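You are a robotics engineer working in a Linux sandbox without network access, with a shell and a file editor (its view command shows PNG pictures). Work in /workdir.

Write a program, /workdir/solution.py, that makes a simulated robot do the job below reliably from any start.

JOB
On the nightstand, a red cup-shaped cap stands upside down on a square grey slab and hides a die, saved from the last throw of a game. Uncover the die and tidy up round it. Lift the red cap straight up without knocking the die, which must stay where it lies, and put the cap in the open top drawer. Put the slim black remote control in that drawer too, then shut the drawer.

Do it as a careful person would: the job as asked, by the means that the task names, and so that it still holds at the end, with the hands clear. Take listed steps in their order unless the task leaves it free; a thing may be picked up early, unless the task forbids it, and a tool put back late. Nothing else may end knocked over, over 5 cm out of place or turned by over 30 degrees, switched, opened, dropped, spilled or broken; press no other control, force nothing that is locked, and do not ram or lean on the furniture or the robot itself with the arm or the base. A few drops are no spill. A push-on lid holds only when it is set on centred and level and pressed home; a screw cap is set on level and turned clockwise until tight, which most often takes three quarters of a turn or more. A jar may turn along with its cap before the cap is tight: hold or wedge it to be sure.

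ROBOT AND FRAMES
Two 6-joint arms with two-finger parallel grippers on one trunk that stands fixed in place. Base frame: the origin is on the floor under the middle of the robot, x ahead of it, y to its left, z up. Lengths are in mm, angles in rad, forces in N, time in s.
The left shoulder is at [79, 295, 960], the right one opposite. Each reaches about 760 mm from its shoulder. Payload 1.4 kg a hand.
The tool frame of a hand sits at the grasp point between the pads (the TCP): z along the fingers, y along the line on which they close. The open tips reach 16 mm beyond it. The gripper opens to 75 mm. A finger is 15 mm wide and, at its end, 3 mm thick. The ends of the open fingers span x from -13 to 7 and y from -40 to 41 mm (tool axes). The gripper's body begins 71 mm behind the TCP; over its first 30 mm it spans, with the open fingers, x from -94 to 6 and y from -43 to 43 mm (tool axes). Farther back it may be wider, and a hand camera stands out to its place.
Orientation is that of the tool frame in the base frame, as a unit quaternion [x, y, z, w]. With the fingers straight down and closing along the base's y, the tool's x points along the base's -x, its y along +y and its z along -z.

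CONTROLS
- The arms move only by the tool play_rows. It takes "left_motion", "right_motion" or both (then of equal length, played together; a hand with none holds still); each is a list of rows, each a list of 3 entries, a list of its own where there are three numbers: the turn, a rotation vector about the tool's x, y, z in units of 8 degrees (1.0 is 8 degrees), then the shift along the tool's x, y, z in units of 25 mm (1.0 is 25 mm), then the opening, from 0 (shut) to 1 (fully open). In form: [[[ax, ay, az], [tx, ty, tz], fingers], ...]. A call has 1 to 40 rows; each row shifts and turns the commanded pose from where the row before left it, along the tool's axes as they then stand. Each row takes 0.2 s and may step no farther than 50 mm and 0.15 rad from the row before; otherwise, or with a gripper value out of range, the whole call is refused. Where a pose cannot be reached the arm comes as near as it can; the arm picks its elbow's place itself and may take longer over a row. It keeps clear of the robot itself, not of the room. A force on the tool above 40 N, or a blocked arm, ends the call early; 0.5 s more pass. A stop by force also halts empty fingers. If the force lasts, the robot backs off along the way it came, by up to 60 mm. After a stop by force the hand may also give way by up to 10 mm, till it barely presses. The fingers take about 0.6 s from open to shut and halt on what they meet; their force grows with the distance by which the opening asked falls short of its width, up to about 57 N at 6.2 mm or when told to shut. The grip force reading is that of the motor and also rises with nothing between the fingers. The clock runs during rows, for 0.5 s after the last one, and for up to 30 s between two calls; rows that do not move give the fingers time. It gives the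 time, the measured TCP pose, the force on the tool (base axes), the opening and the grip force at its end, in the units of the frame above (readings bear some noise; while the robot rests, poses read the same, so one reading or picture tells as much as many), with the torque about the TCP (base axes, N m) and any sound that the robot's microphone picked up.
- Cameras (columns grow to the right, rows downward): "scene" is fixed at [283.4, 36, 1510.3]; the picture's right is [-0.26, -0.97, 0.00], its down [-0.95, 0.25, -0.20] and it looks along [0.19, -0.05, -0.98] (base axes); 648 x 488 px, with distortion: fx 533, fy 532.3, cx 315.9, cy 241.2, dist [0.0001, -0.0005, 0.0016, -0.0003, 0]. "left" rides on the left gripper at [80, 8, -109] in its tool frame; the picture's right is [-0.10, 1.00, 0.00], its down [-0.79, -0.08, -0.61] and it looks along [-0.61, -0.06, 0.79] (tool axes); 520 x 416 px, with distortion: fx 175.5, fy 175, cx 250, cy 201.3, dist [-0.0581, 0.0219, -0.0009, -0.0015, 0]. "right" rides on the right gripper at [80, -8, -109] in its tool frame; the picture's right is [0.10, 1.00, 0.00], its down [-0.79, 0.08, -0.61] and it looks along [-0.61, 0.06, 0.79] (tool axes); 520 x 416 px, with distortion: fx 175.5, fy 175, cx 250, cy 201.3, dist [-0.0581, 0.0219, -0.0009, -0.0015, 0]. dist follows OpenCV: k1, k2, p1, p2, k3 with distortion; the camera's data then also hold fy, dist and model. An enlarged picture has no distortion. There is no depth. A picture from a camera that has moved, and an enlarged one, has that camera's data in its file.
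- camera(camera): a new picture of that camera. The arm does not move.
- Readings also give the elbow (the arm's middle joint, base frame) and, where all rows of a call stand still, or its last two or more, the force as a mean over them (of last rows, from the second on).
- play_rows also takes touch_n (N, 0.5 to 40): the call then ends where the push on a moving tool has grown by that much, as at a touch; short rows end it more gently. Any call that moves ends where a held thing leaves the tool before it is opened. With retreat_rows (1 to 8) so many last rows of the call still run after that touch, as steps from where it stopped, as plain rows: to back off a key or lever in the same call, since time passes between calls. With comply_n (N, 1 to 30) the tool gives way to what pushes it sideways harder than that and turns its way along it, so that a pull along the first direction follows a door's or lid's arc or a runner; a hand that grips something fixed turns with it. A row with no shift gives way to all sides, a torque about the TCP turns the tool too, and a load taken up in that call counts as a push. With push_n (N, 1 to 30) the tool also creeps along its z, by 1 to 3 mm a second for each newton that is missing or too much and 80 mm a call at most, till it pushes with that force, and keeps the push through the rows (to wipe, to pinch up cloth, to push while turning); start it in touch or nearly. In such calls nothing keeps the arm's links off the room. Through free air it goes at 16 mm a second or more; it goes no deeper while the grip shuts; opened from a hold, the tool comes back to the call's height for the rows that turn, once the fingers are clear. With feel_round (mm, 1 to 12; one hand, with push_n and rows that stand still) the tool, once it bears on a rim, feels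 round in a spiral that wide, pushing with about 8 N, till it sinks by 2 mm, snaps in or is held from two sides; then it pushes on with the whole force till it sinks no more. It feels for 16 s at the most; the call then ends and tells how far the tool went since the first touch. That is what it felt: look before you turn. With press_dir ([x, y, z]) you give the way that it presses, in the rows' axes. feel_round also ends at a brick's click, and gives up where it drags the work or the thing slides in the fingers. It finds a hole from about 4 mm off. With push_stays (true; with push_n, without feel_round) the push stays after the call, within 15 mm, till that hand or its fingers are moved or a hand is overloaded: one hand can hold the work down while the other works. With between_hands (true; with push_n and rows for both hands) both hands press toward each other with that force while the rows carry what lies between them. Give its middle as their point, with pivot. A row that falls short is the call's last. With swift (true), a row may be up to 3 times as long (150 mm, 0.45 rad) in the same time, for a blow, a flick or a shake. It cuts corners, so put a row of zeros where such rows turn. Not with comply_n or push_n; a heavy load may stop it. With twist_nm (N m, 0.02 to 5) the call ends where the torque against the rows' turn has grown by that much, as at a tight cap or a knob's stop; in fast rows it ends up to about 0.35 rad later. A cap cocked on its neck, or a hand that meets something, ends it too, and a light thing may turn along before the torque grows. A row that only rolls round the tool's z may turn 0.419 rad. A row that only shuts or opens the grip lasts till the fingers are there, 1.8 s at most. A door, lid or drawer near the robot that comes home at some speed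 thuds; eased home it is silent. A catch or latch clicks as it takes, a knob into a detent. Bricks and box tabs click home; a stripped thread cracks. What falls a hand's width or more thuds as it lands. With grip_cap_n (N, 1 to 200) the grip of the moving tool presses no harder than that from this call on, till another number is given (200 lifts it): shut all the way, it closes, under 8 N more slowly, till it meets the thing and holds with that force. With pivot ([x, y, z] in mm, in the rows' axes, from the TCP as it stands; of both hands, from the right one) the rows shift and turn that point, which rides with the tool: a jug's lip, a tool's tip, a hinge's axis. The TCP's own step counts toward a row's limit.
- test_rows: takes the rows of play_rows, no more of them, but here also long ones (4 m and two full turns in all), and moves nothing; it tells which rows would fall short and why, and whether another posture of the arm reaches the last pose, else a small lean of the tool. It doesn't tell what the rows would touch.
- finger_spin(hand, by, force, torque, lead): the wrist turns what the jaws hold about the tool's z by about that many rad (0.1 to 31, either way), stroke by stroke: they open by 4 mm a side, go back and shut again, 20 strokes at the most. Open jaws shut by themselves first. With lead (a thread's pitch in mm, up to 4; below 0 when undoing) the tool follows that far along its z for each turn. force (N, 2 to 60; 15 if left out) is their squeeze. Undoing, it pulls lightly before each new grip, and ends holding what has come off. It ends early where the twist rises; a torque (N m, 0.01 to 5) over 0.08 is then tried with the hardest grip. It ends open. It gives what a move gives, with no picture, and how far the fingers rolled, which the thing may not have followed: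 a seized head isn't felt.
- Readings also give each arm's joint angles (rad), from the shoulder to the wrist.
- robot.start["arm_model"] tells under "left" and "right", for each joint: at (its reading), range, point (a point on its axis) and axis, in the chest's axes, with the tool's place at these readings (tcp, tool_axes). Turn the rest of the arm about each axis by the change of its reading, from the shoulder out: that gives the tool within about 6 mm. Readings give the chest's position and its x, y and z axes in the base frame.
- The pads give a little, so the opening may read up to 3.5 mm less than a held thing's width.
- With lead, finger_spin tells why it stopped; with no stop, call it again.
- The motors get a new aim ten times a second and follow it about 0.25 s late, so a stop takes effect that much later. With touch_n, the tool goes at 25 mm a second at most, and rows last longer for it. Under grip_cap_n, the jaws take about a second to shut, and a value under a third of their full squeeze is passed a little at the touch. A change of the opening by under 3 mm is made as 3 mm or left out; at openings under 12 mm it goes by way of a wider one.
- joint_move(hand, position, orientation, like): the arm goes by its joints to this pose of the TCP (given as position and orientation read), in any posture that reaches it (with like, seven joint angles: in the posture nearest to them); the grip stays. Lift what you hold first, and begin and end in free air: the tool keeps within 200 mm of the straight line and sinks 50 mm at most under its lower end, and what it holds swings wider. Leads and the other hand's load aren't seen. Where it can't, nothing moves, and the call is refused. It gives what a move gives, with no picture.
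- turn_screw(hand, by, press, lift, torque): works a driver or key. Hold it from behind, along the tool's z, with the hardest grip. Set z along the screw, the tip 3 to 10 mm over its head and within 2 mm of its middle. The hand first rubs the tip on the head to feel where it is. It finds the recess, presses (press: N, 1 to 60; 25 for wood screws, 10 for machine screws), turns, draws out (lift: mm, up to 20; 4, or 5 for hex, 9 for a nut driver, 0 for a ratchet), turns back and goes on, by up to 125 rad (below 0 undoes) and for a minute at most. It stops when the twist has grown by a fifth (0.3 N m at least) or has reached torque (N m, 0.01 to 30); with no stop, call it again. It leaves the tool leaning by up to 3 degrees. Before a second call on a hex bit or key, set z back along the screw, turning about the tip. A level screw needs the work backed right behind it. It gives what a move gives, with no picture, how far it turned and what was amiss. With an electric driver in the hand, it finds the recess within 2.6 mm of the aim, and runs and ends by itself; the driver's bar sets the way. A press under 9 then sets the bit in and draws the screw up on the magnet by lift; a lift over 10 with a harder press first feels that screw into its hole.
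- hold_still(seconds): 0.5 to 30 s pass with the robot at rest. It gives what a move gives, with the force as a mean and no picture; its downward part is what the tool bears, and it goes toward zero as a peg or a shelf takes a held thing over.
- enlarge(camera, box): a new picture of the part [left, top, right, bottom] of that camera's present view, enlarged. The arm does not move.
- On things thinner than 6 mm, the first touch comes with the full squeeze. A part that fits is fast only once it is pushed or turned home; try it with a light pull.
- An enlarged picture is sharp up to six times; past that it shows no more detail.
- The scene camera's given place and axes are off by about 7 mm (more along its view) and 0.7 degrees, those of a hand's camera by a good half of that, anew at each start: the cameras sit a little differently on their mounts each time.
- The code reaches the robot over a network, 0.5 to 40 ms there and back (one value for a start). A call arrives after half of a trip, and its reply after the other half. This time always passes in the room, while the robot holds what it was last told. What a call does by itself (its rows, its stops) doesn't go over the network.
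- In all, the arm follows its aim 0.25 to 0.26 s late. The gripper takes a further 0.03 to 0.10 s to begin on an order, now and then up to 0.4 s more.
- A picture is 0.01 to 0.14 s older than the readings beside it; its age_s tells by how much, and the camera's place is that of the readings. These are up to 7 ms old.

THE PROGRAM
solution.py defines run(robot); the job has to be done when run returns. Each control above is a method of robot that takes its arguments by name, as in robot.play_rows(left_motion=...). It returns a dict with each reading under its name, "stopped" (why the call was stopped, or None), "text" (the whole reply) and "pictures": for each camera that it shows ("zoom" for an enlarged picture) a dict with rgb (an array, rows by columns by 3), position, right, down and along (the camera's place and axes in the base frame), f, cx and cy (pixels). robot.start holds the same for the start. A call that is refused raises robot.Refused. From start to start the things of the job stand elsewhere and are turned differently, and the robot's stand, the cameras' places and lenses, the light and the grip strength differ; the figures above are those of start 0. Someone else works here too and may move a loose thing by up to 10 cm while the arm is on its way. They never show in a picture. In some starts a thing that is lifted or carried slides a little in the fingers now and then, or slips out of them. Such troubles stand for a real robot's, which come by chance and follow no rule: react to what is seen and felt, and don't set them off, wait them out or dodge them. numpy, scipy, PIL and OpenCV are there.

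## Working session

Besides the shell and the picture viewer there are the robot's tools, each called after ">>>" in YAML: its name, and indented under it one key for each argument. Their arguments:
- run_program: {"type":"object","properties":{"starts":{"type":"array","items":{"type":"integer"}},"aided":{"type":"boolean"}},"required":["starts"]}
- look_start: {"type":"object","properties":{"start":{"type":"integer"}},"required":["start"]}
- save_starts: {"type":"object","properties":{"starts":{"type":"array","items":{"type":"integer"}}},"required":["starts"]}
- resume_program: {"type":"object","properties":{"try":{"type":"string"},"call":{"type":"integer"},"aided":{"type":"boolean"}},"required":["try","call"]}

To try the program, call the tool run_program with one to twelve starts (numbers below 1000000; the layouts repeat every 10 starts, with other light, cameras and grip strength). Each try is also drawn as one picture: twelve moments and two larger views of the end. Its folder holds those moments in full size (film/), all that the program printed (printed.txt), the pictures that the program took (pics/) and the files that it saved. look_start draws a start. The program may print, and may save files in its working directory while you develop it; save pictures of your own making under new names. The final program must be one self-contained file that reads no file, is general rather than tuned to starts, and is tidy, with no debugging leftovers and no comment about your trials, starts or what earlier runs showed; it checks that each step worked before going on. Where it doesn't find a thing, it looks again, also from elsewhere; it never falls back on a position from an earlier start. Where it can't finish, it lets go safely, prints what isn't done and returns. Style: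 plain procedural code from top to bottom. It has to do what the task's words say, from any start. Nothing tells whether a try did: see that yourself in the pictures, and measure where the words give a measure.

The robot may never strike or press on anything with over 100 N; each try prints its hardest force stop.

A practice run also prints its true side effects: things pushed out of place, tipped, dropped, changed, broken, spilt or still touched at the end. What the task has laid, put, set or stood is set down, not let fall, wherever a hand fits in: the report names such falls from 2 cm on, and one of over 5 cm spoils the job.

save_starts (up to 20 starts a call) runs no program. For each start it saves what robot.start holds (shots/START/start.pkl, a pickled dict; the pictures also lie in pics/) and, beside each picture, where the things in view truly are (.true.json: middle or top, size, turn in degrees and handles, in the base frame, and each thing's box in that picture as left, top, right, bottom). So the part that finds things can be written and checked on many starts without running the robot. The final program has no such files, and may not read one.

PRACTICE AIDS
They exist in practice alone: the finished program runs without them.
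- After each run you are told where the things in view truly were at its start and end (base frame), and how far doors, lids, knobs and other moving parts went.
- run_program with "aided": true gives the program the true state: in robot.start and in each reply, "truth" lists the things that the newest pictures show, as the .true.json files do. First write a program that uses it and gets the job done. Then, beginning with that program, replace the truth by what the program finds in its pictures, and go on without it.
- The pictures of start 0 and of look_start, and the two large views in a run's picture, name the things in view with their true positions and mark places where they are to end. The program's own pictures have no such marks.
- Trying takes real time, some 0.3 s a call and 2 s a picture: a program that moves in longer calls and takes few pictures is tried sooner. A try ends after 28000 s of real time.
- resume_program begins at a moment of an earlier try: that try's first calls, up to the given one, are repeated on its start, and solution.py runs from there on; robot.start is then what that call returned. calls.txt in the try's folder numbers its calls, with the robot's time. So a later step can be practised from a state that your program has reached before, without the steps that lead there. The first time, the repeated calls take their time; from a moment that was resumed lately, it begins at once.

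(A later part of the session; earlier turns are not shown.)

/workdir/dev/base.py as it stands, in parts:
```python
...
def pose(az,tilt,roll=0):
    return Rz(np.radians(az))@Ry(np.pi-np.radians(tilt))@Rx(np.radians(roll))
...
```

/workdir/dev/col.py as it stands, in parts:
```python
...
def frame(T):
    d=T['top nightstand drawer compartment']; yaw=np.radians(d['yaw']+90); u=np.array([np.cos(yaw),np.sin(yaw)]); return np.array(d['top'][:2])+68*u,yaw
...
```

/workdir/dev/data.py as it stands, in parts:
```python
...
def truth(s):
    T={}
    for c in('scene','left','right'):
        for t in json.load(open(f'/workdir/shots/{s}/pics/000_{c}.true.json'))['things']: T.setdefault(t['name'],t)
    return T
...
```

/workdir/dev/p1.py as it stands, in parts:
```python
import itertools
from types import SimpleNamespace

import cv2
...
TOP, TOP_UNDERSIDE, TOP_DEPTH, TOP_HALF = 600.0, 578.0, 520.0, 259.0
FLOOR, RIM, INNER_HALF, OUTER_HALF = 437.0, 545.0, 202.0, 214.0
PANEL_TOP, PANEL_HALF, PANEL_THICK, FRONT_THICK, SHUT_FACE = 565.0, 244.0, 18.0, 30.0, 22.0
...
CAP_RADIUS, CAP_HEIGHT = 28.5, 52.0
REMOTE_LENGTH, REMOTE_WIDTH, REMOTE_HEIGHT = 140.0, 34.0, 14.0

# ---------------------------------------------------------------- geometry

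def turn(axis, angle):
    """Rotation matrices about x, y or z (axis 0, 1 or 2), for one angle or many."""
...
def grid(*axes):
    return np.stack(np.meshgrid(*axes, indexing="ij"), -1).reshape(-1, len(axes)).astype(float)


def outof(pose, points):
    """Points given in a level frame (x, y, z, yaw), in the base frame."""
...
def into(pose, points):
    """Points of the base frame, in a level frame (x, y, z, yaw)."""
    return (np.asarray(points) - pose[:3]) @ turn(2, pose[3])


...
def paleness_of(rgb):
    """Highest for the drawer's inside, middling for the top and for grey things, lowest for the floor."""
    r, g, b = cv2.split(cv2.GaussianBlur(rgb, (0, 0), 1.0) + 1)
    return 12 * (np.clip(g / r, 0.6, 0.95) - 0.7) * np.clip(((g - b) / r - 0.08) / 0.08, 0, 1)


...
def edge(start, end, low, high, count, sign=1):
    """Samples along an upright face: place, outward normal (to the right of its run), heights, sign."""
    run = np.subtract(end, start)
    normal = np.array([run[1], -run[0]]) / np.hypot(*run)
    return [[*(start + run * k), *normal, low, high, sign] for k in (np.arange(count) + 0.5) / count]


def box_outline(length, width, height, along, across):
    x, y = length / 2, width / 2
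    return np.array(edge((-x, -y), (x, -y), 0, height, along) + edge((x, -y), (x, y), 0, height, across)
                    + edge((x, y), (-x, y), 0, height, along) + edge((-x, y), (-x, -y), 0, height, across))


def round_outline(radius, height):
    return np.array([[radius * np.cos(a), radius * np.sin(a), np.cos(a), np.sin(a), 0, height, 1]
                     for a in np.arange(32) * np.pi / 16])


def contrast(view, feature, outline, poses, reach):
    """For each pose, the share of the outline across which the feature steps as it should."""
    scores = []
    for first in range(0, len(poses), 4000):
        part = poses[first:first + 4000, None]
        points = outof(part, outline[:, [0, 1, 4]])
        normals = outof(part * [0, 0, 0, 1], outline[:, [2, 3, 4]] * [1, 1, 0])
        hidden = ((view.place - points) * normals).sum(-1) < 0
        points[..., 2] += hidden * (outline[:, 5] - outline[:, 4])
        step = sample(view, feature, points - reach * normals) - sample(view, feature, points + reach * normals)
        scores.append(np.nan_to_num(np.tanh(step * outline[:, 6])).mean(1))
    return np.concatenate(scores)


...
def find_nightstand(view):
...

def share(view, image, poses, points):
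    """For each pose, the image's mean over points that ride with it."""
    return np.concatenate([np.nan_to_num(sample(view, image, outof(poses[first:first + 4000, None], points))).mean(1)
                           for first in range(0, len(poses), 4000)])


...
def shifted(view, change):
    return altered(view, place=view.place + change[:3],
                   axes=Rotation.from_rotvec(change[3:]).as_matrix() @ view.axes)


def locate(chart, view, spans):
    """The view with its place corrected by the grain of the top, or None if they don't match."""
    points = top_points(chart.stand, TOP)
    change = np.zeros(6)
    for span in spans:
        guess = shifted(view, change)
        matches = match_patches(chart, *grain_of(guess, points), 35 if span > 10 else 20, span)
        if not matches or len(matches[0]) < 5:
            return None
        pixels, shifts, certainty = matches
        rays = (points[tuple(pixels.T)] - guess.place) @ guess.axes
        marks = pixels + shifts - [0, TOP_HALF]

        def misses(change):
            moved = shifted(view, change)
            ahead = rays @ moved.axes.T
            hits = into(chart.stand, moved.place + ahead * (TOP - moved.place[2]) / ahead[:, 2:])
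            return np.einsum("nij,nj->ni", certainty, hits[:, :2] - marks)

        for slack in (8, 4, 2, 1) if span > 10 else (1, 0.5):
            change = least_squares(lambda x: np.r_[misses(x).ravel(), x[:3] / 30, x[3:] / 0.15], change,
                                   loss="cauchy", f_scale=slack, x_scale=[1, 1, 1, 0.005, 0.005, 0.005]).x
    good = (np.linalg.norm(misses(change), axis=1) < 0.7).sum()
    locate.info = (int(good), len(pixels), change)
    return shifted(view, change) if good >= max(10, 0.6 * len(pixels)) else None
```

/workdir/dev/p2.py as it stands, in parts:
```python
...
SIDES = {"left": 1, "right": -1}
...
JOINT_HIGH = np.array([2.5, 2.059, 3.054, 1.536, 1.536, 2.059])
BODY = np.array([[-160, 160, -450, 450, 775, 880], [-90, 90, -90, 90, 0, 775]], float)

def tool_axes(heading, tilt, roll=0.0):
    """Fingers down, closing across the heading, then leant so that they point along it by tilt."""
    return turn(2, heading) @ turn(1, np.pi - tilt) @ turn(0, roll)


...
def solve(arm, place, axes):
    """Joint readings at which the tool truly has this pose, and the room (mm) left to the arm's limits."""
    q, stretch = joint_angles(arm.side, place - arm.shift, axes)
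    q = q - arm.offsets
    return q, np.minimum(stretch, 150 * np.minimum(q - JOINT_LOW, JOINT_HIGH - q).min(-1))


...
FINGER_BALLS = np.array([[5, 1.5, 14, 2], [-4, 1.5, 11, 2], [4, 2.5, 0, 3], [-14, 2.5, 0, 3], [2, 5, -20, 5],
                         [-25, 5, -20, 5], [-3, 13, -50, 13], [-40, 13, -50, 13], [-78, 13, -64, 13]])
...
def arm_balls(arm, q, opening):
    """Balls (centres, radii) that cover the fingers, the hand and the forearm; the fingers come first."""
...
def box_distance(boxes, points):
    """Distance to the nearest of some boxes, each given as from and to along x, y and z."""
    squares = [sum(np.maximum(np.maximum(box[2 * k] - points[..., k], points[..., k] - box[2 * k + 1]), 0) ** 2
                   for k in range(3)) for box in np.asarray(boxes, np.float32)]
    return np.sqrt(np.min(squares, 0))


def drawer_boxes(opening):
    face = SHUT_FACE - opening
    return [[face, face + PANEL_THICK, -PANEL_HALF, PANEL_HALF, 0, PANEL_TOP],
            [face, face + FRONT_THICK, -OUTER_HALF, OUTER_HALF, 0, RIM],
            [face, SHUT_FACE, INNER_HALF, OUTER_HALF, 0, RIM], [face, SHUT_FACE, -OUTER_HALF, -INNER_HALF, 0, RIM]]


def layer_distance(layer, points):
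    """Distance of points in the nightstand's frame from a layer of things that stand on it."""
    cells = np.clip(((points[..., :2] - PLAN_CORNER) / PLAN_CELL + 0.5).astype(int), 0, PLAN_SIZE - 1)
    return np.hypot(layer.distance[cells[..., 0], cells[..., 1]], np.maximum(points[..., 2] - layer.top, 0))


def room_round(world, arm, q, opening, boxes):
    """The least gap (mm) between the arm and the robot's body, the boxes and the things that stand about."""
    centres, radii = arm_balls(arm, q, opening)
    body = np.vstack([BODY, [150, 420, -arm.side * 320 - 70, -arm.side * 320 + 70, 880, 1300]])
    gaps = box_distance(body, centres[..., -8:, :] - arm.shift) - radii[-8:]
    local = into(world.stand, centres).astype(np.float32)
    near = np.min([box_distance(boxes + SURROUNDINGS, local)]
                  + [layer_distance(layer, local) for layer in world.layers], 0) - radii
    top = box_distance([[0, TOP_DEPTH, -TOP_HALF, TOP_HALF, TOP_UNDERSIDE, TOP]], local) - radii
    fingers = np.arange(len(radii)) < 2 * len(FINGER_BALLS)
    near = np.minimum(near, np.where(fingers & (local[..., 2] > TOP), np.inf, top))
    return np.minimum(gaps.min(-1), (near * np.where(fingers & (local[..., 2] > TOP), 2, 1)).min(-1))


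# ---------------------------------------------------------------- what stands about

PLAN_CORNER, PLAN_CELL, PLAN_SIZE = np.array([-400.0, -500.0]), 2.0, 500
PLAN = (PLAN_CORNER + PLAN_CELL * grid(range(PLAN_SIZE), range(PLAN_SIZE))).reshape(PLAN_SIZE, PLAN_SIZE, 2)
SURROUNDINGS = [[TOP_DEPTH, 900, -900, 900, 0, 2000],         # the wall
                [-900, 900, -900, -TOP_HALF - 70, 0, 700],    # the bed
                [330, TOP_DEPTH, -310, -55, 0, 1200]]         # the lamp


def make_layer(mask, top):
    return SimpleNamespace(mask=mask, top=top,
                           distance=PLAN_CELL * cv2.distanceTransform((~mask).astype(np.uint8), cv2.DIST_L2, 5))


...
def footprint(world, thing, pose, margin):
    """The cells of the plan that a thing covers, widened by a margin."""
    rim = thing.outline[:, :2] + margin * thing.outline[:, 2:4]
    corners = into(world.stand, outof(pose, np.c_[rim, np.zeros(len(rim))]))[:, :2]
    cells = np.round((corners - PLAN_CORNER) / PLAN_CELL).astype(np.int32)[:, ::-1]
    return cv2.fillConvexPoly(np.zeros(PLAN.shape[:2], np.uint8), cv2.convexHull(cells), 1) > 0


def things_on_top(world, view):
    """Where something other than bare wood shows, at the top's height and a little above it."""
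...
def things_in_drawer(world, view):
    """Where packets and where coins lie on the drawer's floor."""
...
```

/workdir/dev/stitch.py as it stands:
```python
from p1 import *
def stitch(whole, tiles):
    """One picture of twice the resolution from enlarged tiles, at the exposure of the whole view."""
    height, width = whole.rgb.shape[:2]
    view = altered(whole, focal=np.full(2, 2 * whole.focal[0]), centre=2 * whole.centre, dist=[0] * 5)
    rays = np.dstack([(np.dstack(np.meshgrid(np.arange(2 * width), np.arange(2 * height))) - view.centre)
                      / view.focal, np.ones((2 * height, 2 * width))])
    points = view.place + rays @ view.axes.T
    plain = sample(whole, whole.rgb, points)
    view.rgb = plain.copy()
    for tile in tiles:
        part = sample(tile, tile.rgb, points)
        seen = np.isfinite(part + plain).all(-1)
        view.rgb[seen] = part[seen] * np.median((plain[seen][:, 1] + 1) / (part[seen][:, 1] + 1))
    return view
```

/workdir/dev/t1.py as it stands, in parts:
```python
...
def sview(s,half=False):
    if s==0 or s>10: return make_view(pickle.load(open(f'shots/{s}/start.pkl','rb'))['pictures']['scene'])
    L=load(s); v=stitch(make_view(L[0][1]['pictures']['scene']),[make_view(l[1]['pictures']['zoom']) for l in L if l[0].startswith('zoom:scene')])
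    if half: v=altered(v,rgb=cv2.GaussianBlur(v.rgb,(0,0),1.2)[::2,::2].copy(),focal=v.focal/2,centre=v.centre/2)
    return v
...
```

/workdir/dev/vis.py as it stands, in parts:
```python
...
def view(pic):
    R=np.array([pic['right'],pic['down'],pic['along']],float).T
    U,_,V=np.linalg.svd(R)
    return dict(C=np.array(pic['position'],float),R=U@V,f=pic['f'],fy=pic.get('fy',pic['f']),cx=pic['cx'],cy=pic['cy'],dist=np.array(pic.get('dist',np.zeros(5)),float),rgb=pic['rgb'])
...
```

View /workdir/dev/a.png

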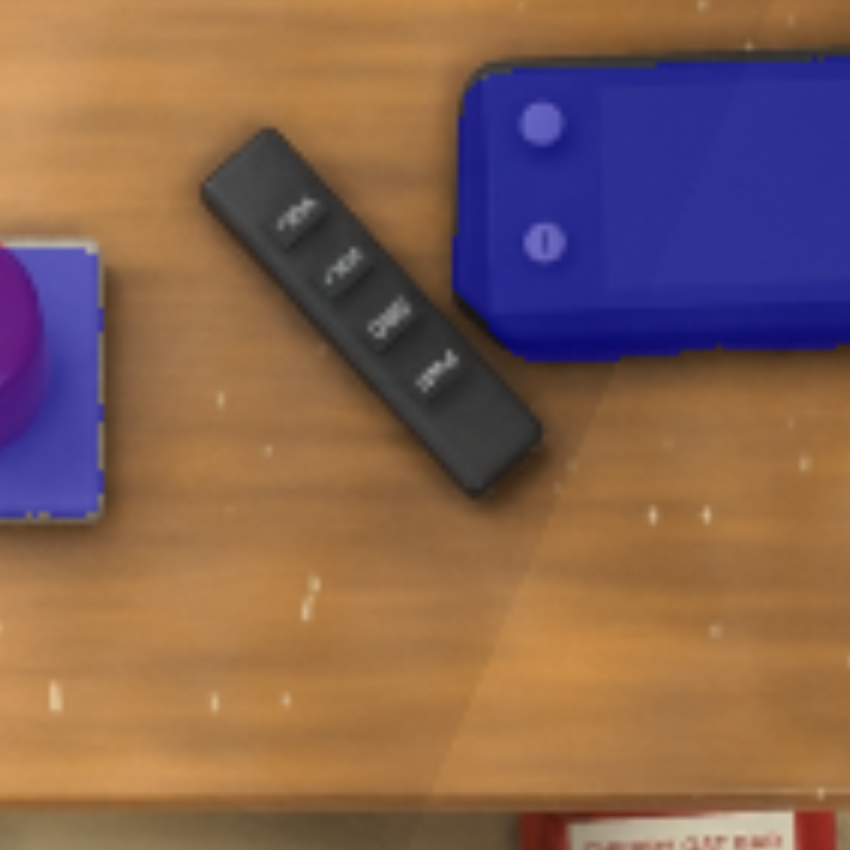

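```bash
cd /workdir/dev; python3 - <<'E'
s=open('p1.py').read()
s=s.replace("""        points[..., 2] += hidden * (outline[:, 5] - outline[:, 4])
""","""        points[..., 2] += hidden * (outline[:, 5] - outline[:, 4])
        normals[..., 2] = np.where(hidden, 0.7, -0.7) * (outline[:, 5] > outline[:, 4])
""")
s=s.replace("""    good = (np.linalg.norm(misses(change), axis=1) < 0.7).sum()
    locate.info = (int(good), len(pixels), change)
    return shifted(view, change) if good >= max(10, 0.6 * len(pixels)) else None
""","""    good = (np.linalg.norm(misses(change), axis=1) < 1).sum()
    locate.info = (int(good), len(pixels), change)  # dbg
    return shifted(view, change) if good >= max(18, 0.5 * len(pixels)) else None
""")
s=s.replace("import itertools\n","import itertools\nimport pickle  # dbg\n")
s=s.replace('''

# ---------------------------------------------------------------- geometry''','''
LOG = []  # dbg
def dbg(*a):  # dbg
    LOG.append(" ".join(str(np.round(x, 1).tolist()) if isinstance(x, np.ndarray) else "%.2f" % x if isinstance(x, (float, np.floating)) else str(x) for x in a))  # dbg


# ---------------------------------------------------------------- geometry''')
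s=s.replace('''def share(view, image, poses, points):''','''def find_opening(view, stand):
    """How far the drawer stands open, by the edge between its pale inside and its front panel."""
    back = SHUT_FACE + PANEL_THICK
    outline = np.array(edge((back, -190), (back, 190), RIM, PANEL_TOP, 30, sign=-1))
    openings = np.arange(0.0, 340.0)
    poses = np.c_[outof(stand, grid(-openings, [0], [0])), np.full(len(openings), stand[3])]
    scores = sum(contrast(view, paleness_of(view.rgb), outline, poses, reach) for reach in (3, 8)) / 2
    return openings[scores.argmax()] if scores.max() > 0.25 else None


def share(view, image, poses, points):''')
open('p1.py','w').write(s)
s=open('p2.py').read()
a=s.index("def room_round"); b=s.index("# ---------------------------------------------------------------- what stands about")
s=s[:a]+'''def room_round(world, arm, q, opening, boxes):
    """The least gap (mm) between the arm and the robot's body, the furniture and the things that stand about.

    Above the top the fingers are placed precisely: there they may touch it, and their gaps count double.
    """
    centres, radii = arm_balls(arm, q, opening)
    parked = [130, 440, -arm.side * PARK[1] - 70, -arm.side * PARK[1] + 70, PARK[2] - 20, 1300]
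    body = box_distance([*BODY, parked], centres - arm.shift.astype(np.float32)) - radii
    local = into(world.stand, centres).astype(np.float32)
    near = np.min([box_distance(boxes + SURROUNDINGS, local)]
                  + [layer_distance(layer, local) for layer in world.layers], 0) - radii
    top = box_distance([[0, TOP_DEPTH, -TOP_HALF, TOP_HALF, TOP_UNDERSIDE, TOP]], local) - radii
    precise = (np.arange(len(radii)) < 2 * len(FINGER_BALLS)) & (local[..., 2] > TOP)
    return np.minimum(body, np.where(precise, 2 * near, np.minimum(near, top))).min(-1)


def room_at(world, arm, places, axes, opening, boxes, enough=0):
    """The room that the arm's limits and the surroundings leave at each of many tool poses."""
    q, room = solve(arm, places, axes)
    able = room > enough
    room[able] = np.minimum(room[able], room_round(world, arm, q[able], opening, boxes))
    return np.where(able, room, -99)


'''+s[b:]
s=s.replace("BODY = np.array","PARK = np.array([280.0, 320.0, 900.0])\nBODY = np.array")
open('p2.py','w').write(s)
E
cat > p3.py <<'E'


# ---------------------------------------------------------------- planning a move

UP = np.array([0.0, 0.0, 1.0])
CARRY, HOVER = 668.0, 695.0
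CAP = SimpleNamespace(
    name="cap", round=True, outline=round_outline(28.0, 50.0), feature=redness_of, height=CAP_HEIGHT,
    body=grid([0], [0], [0]), radius=CAP_RADIUS, width=2 * CAP_RADIUS, opening=74.0, squeeze=12,
    grips=grid([0], np.radians([-10, 0, 10, 17, 24, 31, 38, 44])),
    stances=grid(np.radians(np.arange(0, 360, 10)), [0]))
REMOTE = SimpleNamespace(
    name="remote", round=False, outline=box_outline(139.0, 33.0, 13.0, 12, 5), feature=greyness_of,
    height=REMOTE_HEIGHT, body=grid([-56, -28, 0, 28, 56], [0], [0]), radius=19.0, width=REMOTE_WIDTH,
    opening=45.0, squeeze=40, grips=grid([-25, 0, 25, 45, 56], np.radians([-10, 0, 10, 20, 29, 37, 44])),
    stances=grid([0, np.pi], np.radians([0, -9, 9])))


def grasp_pose(thing, pose, grip, stance):
    """The tool's place and axes on a thing.

    A grip is (distance behind the thing's middle, tilt) and lasts while the thing is held; a stance is
    (heading relative to the thing, roll) and may be chosen anew where the thing is set down.
    """
    heading, tilt, roll = pose[..., 3] + stance[..., 0], grip[1], stance[..., 1]
    axes = tool_axes(heading, tilt, roll)
    tips_down = 0.5 + 8 * np.cos(tilt) + max(7 * np.sin(tilt), -3 * np.sin(tilt)) + 17 * np.abs(np.sin(roll))
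    pads = np.stack(np.broadcast_arrays(pose[..., 0] - grip[0] * np.cos(heading),
                                        pose[..., 1] - grip[0] * np.sin(heading),
                                        pose[..., 2] + (28 if thing.round else tips_down)), -1)
    return pads - axes @ ([-3, 0, 2] if thing.round else [0, 0, 8]), axes


def risk(room):
    return np.where(room > -3, np.exp(-np.maximum(room, -3) / 9), np.inf)


def walls(world):
    """The open drawer and the nightstand's carcass."""
    return drawer_boxes(world.opening) + [[0, TOP_DEPTH, -TOP_HALF, TOP_HALF, 0, TOP_UNDERSIDE]]


def free_spots(world, thing, in_drawer):
    """Poses at which the thing could lie, and the risk of putting it there."""
    yaws = [0] if thing.round else np.radians(np.arange(0, 180, 15))
    if in_drawer:
        spots = grid(np.arange(SHUT_FACE - world.opening + 50, -20, 8), np.arange(-180, 181, 8), [FLOOR], yaws)
    else:
        spots = grid(np.arange(45, 300, 25), np.arange(-200, 201, 25), [TOP], yaws)
    body = outof(spots[:, None], thing.body)
    room = np.min([layer_distance(layer, body) for layer in world.layers], 0)
    if in_drawer:
        room = np.minimum(room, box_distance(walls(world), body))
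        coins = np.clip(thing.radius + 8 - layer_distance(world.coins, body), 0, 15).mean(1) / 15
    else:
        room = np.minimum(room, np.minimum(body[..., 0], TOP_HALF - np.abs(body[..., 1]))) - 10
        coins = 0
    cost = risk(room.min(1) - thing.radius) + 0.6 * coins
    return np.c_[outof(world.stand, spots[:, :3]), spots[:, 3] + world.stand[3]][cost < 1.2], cost[cost < 1.2]


def grasp_risks(world, thing, arm, grip, spots):
    """For each spot, the risk of taking the thing or leaving it there with this grip, and the best stance."""
    places, axes = grasp_pose(thing, spots[:, None], grip, thing.stances)
    rise = np.broadcast_to(np.where(spots[:, 2] < TOP, CARRY, HOVER)[:, None] - spots[:, 2:3], places.shape[:2])
    room = room_at(world, arm, places, axes, thing.opening, walls(world))
    for part in (1, 0.6):
        able = room > -3
        above = places[able] + part * rise[able][:, None] * UP
        room[able] = np.minimum(room[able], room_at(world, arm, above, axes[able], thing.opening, walls(world)))
    cost = risk(room) + 1.5 * np.abs(thing.stances[:, 1]) + 0.02 * solve(arm, places, axes)[0][..., 5] ** 2
    return cost.min(1) + 0.1 * (grip[0] / 50) ** 4 + 0.05 * grip[1] ** 2, cost.argmin(1)


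def plan_routes(world, thing, pose):
    """The least risk of bringing a thing to each free spot of the drawer, by way of the top if need be.

    Each spot also gets the first move of its route: which hand, which grip, and where to.
    """
    (rests, rest_risk), (goals, goal_risk) = free_spots(world, thing, False), free_spots(world, thing, True)
    spots = np.vstack([pose, rests, goals])
    holds = list(itertools.product(world.arms, thing.grips))
    risks, stances = map(np.array, zip(*(grasp_risks(world, thing, arm, grip, spots) for arm, grip in holds)))
    lying = np.r_[np.inf, rest_risk + 0.25, goal_risk]
    total = (risks[:, :1] + risks).min(0) + lying
    first = np.c_[(risks[:, :1] + risks).argmin(0), np.arange(len(spots))]
    for _ in range(2):
        taken = (risks + total)[:, :1 + len(rests)]
        again = taken.min(1, keepdims=True) + risks + lying
        better = again.min(0) < total
        first[better] = first[taken.argmin(1)[again.argmin(0)]][better]
        total = np.minimum(total, again.min(0))
    moves = [SimpleNamespace(arm=holds[hold][0], grip=holds[hold][1], goal=spots[to],
                             take=thing.stances[stances[hold, 0]], leave=thing.stances[stances[hold, to]])
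             for hold, to in first[1 + len(rests):]]
    return goals, total[1 + len(rests):], moves


def plan_move(world, thing, pose, later):
    """The next move of a thing; a round one leaves room for what is to follow it into the drawer."""
    goals, total, moves = plan_routes(world, thing, pose)
    if later is not None and len(goals):
        spots, risks = later
        body = outof(spots[:, None], REMOTE.body)
        gaps = np.array([np.linalg.norm(body - goal[:3], axis=-1).min(1) for goal in goals])
        total = total + np.minimum(risk(gaps - thing.radius - REMOTE.radius - 6) + risks, 9).min(1, initial=9)
    if not np.isfinite(total).any():
        raise Unfinished(f"no hand can bring the {thing.name} into the drawer")
    m = moves[total.argmin()]; dbg("plan", thing.name, "risk", total.min(), m.arm.name, "d", m.grip[0], "tilt", np.degrees(m.grip[1]), "final", into(world.stand, goals[total.argmin()][:3]))  # dbg
    for p, st in ((pose, m.take), (m.goal, m.leave)): q, rm = solve(m.arm, *grasp_pose(thing, p, m.grip, st)); dbg("   uvz", into(world.stand, p[:3]), "head", np.degrees(p[3] + st[0]) % 360, "roll", np.degrees(st[1]), "reach", rm, "room", room_round(world, m.arm, q, thing.opening, walls(world)))  # dbg
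    return moves[total.argmin()]


class Unfinished(Exception):
    """A step of the job can't be done."""


# ---------------------------------------------------------------- planning a push on the drawer

STRADDLE_WIDE, STRADDLE_NARROW, STAND_OFF = 75.0, 44.0, 30.0


def strokes(world):
    """Ways to push the drawer: the tool's place when it is shut, its axes, and the grip's opening.

    Either the fingers straddle the front panel from above and the outer one pushes, or they are shut
    and their tips push on the panel's face.
    """
    yaw = world.stand[3]
    across, side, tilt = grid(np.arange(-160, 161, 40), [-1, 1], np.radians([-15, 0, 15, 30])).T
    axes = tool_axes(yaw + side * np.pi / 2, tilt)
    tips = np.c_[np.full(len(side), SHUT_FACE + STRADDLE_NARROW / 2), across, np.full(len(side), PANEL_TOP - 30)]
    yield outof(world.stand, tips) - axes @ [2, 0, 16], axes, STRADDLE_NARROW
    across, height, heading, tilt, spin = grid(
        [-190, -140, -95, 95, 140, 190], [445, 475, 505, 535], np.radians(np.arange(-45, 46, 15)),
        np.radians([25, 35, 45, 55, 65]), np.radians([-90, -45, 0, 45, 90])).T
    axes = tool_axes(yaw + heading, tilt) @ turn(2, spin)
    tips = np.c_[np.full(len(spin), SHUT_FACE - 4), across, height]
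    yield outof(world.stand, tips) - axes @ [2, 0, 16], axes, 0.0


def plan_stroke(world):
    """The stroke that brings the drawer farthest in with room to spare, and the opening it ends at."""
    inward = turn(2, world.stand[3])[:, 0]
    stops = np.linspace(world.opening, 0, 2 + int(world.opening // 15))
    face = SHUT_FACE - world.opening
    front = drawer_boxes(world.opening - 3) + [[face - 32, face, -60, 60, 470, 500]]
    choices = []
    for arm, (places, axes, opening) in itertools.product(world.arms, strokes(world)):
        def room_with(move, width=opening, boxes=[]):
            return room_at(world, arm, places + move, axes, width, boxes)

        touching = -world.opening * inward
        entry = touching - (0 if opening else STAND_OFF) * inward
        rise = (PANEL_TOP + 50 - places[:, 2:]) * UP
        room = np.min([room_with(entry + part * rise, opening and STRADDLE_WIDE) for part in (0, 0.5, 1)], 0)
        room[np.min([room_with(touching, boxes=front), room_with(entry + 0.3 * rise, boxes=front)], 0) < 0] = -99
        places, axes, room, rise = places[room > 8], axes[room > 8], room[room > 8], rise[room > 8]
        lean = np.abs(axes[:, :, 2] @ np.cross(UP, inward)) + np.abs(into(world.stand, places)[:, 1]) / 1000
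        for stop in stops[1:]:
            room = np.minimum(room, room_with(-stop * inward))
            back = -(stop + (0 if opening else STAND_OFF + 10)) * inward
            cost = risk(np.minimum(room, room_with(back + rise)) - 8) + 0.2 * lean + (stop > 0) * (0.5 + stop / 100)
            if np.isfinite(cost).any():
                k = cost.argmin()
                choices.append(SimpleNamespace(cost=cost[k], arm=arm, place=places[k], axes=axes[k], rise=rise[k],
                                               opening=opening, stop=stop, inward=inward, room=room[k]))
    if not choices:
        raise Unfinished("no hand can push the drawer farther in")
    return min(choices, key=lambda stroke: stroke.cost)
E
cat > t9.py <<'E'
exec(open('p1.py').read()+open('p2.py').read()+open('p3.py').read())
import sys,time
from t1 import sview,truth,frame
def setup(s):
    v=sview(s,True); st=find_nightstand(v)[0]; T=truth(s); o,yaw=frame(T)
    w=SimpleNamespace(stand=st,opening=270,arms=[SimpleNamespace(name=n,side=k,offsets=np.zeros(6),shift=np.zeros(3)) for n,k in SIDES.items()])
    print(s,'opening',find_opening(v,st))
    top=things_on_top(w,sview(s)); pk,co=things_in_drawer(w,v)
    w.stand=np.r_[o,0,yaw]; cap=np.r_[T['lid']['centre'][:2],618,0]; rem=np.r_[T['television remote']['centre'][:2],600,np.radians(T['television remote']['yaw']+90)]
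    return w,v,st,top,pk,co,cap,rem
if __name__=='__main__':
  for s in map(int,sys.argv[1:]):
    w,v,st,top,pk,co,cap,rem=setup(s); t=time.time()
    w.coins=make_layer(co,FLOOR); base=[make_layer(pk,FLOOR+18)]
    w.layers=base+[make_layer(top&~footprint(w,REMOTE,rem,8),TOP+20)]
    g,c,_=plan_routes(w,REMOTE,rem)
    w.layers=base+[make_layer(top&~footprint(w,CAP,cap,30),TOP+20)]
    while cap[2]>500: cap=plan_move(w,CAP,cap,(g,c)).goal
    w.layers=base+[make_layer(top&~footprint(w,REMOTE,rem,8),TOP+20),make_layer(footprint(w,CAP,cap,0),FLOOR+52)]
    while rem[2]>500: rem=plan_move(w,REMOTE,rem,None).goal
    t1=time.time()
    while w.opening>0:
        k=plan_stroke(w); dbg('stroke',k.arm.name,k.opening,'to',k.stop,'uvz',into(w.stand,k.place),'z',turn(2,-w.stand[3])@k.axes[:,2]*10,'y',turn(2,-w.stand[3])@k.axes[:,1]*10,'room',k.room,'cost',k.cost); w.opening=k.stop
    print('\n'.join(LOG),'%.1fs %.1fs'%(t1-t,time.time()-t1)); LOG.clear()
E
python3 t9.py 10 1 2 3 5 6 7 9
```

```text
10 opening 274.0
plan cap risk 1.27 left d 0.00 tilt 31.00 final [-118.0, 20.0, 437.0]
   uvz [138.0, 177.0, 618.0] head 340.00 roll 0.00 reach 45.13 room 52.88
   uvz [-118.0, 20.0, 437.0] head 290.00 roll 0.00 reach 61.08 room 30.72
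plan remote risk 1.28 right d 56.00 tilt 44.00 final [-46.0, 36.0, 437.0]
   uvz [185.0, 60.0, 600.0] head 7.00 roll 0.00 reach 19.31 room 23.11
   uvz [-46.0, 36.0, 437.0] head 75.00 roll 0.00 reach 47.45 room 10.59
stroke right 44.00 to 99.47 uvz [44.0, 2.0, 551.0] z [0.0, 0.0, -10.0] y [-10.0, 0.0, 0.0] room 24.32 cost 1.66
stroke left 0.00 to 0.00 uvz [8.6, 140.4, 458.1] z [5.5, -1.5, -8.2] y [7.9, -2.1, 5.7] room 11.11 cost 0.77 11.0s 0.4s
1 opening 269.0
plan cap risk 1.77 left d 0.00 tilt 17.00 final [-78.0, 20.0, 437.0]
   uvz [137.8, 177.5, 618.0] head 350.00 roll 0.00 reach 62.92 room 104.37
   uvz [70.0, 175.0, 600.0] head 335.00 roll 0.00 reach 87.96 room 68.37
plan cap risk 1.48 right d 0.00 tilt 44.00 final [-78.0, 20.0, 437.0]
   uvz [70.0, 175.0, 600.0] head 45.00 roll 0.00 reach 45.18 room 67.62
   uvz [-78.0, 20.0, 437.0] head 355.00 roll 0.00 reach 42.83 room 21.49
plan remote risk 1.23 left d 45.00 tilt 44.00 final [-150.0, 68.0, 437.0]
   uvz [250.2, 101.8, 600.0] head 296.00 roll -9.00 reach 23.22 room 31.07
   uvz [-150.0, 68.0, 437.0] head 315.00 roll 0.00 reach 37.27 room 9.87
stroke right 0.00 to 0.00 uvz [4.8, -93.5, 544.2] z [7.9, -2.1, -5.7] y [5.5, -1.5, 8.2] room 14.82 cost 0.53 8.3s 0.3s
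2 opening 260.0
plan cap risk 1.48 left d 0.00 tilt 44.00 final [-142.0, 20.0, 437.0]
   uvz [138.0, 177.0, 618.0] head 350.00 roll 0.00 reach 40.43 room 48.07
   uvz [-142.0, 20.0, 437.0] head 250.00 roll 0.00 reach 41.66 room 19.27
plan remote risk 1.39 left d 45.00 tilt 44.00 final [-54.0, -28.0, 437.0]
   uvz [175.0, 94.0, 600.0] head 5.00 roll 9.00 reach 16.43 room 20.23
   uvz [-54.0, -28.0, 437.0] head 270.00 roll -9.00 reach 27.69 room 11.41
stroke right 44.00 to 99.47 uvz [44.0, -78.0, 551.0] z [0.0, 0.0, -10.0] y [-10.0, 0.0, 0.0] room 24.32 cost 1.67
stroke left 0.00 to 0.00 uvz [4.9, 93.0, 514.2] z [8.2, 0.0, -5.7] y [5.7, 0.0, 8.2] room 22.73 cost 0.21 9.0s 0.4s
3 opening 270.0
plan cap risk 1.16 left d 0.00 tilt 31.00 final [-118.0, 20.0, 437.0]
   uvz [138.0, 177.0, 618.0] head 340.00 roll 0.00 reach 45.13 room 59.53
   uvz [-118.0, 20.0, 437.0] head 290.00 roll 0.00 reach 61.08 room 30.72
plan remote risk 1.25 left d 45.00 tilt 44.00 final [-54.0, -108.0, 437.0]
   uvz [210.0, 74.0, 600.0] head 3.00 roll 9.00 reach 22.59 room 20.85
   uvz [-54.0, -108.0, 437.0] head 285.00 roll 0.00 reach 23.73 room 11.18
stroke right 44.00 to 99.47 uvz [44.0, 2.0, 551.0] z [0.0, 0.0, -10.0] y [-10.0, 0.0, 0.0] room 24.32 cost 1.66
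stroke left 0.00 to 0.00 uvz [8.6, 140.4, 458.1] z [5.5, -1.5, -8.2] y [7.9, -2.1, 5.7] room 11.11 cost 0.77 11.6s 0.4s
5 opening 268.0
plan cap risk 1.05 right d 0.00 tilt 44.00 final [-150.0, 28.0, 437.0]
   uvz [138.0, 177.0, 618.0] head 50.00 roll 0.00 reach 140.80 room 48.02
   uvz [-150.0, 28.0, 437.0] head 320.00 roll 0.00 reach 43.29 room 18.35
plan remote risk 0.91 left d 0.00 tilt 0.00 final [-62.0, 4.0, 437.0]
   uvz [297.0, 85.0, 600.0] head 287.00 roll 0.00 reach 111.46 room 45.00
   uvz [120.0, 75.0, 600.0] head 270.00 roll 0.00 reach 50.21 room 45.00
plan remote risk 0.57 right d 25.00 tilt 29.00 final [-62.0, 4.0, 437.0]
   uvz [120.0, 75.0, 600.0] head 90.00 roll 0.00 reach 34.34 room 46.44
   uvz [-62.0, 4.0, 437.0] head 0.00 roll 0.00 reach 31.83 room 13.50
stroke right 0.00 to 0.00 uvz [6.6, 191.0, 456.3] z [6.8, -1.8, -7.1] y [6.8, -1.8, 7.1] room 31.04 cost 0.15 10.1s 0.2s
6 opening 267.0
plan cap risk 0.75 left d 0.00 tilt 44.00 final [-142.0, 28.0, 437.0]
   uvz [138.5, 176.8, 618.0] head 330.00 roll 0.00 reach 113.26 room 61.95
   uvz [-142.0, 28.0, 437.0] head 275.00 roll 0.00 reach 26.59 room 24.93
plan remote risk 0.64 left d 25.00 tilt 29.00 final [-62.0, 4.0, 437.0]
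   uvz [235.3, 130.8, 600.0] head 305.00 roll 0.00 reach 72.53 room 46.44
   uvz [-62.0, 4.0, 437.0] head 315.00 roll 0.00 reach 10.25 room 11.60
stroke right 0.00 to 0.00 uvz [4.9, -97.0, 514.2] z [8.2, -0.0, -5.7] y [5.7, 0.0, 8.2] room 24.66 cost 0.18 9.9s 0.2s
7 opening 269.0
plan cap risk 1.52 left d 0.00 tilt 44.00 final [-150.0, 28.0, 437.0]
   uvz [138.0, 177.0, 618.0] head 350.00 roll 0.00 reach 86.84 room 48.07
   uvz [-150.0, 28.0, 437.0] head 240.00 roll 0.00 reach 51.54 room 14.76
plan remote risk 1.16 right d 56.00 tilt 37.00 final [-62.0, 36.0, 437.0]
   uvz [161.0, 42.0, 600.0] head 42.00 roll 0.00 reach 35.46 room 8.00
   uvz [-62.0, 36.0, 437.0] head 75.00 roll 0.00 reach 54.46 room 20.86
stroke right 44.00 to 99.47 uvz [44.0, 2.0, 551.0] z [0.0, 0.0, -10.0] y [-10.0, 0.0, 0.0] room 24.32 cost 1.66
stroke left 0.00 to 0.00 uvz [8.6, 140.4, 458.1] z [5.5, -1.5, -8.2] y [7.9, -2.1, 5.7] room 11.11 cost 0.77 11.3s 0.4s
9 opening 270.0
plan cap risk 1.08 right d 0.00 tilt 44.00 final [-150.0, 28.0, 437.0]
   uvz [138.0, 177.0, 618.0] head 30.00 roll 0.00 reach 141.67 room 53.06
   uvz [-150.0, 28.0, 437.0] head 320.00 roll 0.00 reach 31.28 room 18.35
plan remote risk 0.95 left d 0.00 tilt 20.00 final [-62.0, -20.0, 437.0]
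   uvz [301.0, 80.0, 600.0] head 17.00 roll 0.00 reach 109.01 room 46.13
   uvz [270.0, 150.0, 600.0] head 30.00 roll 0.00 reach 148.91 room 46.13
plan remote risk 0.62 right d 25.00 tilt 44.00 final [-62.0, -20.0, 437.0]
   uvz [270.0, 150.0, 600.0] head 30.00 roll 0.00 reach 47.98 room 36.49
   uvz [-62.0, -20.0, 437.0] head 0.00 roll 0.00 reach 18.14 room 12.74
stroke right 0.00 to 0.00 uvz [5.6, 194.8, 484.2] z [7.1, -4.1, -5.7] y [5.0, -2.9, 8.2] room 28.01 cost 0.23 9.2s 0.1s
```

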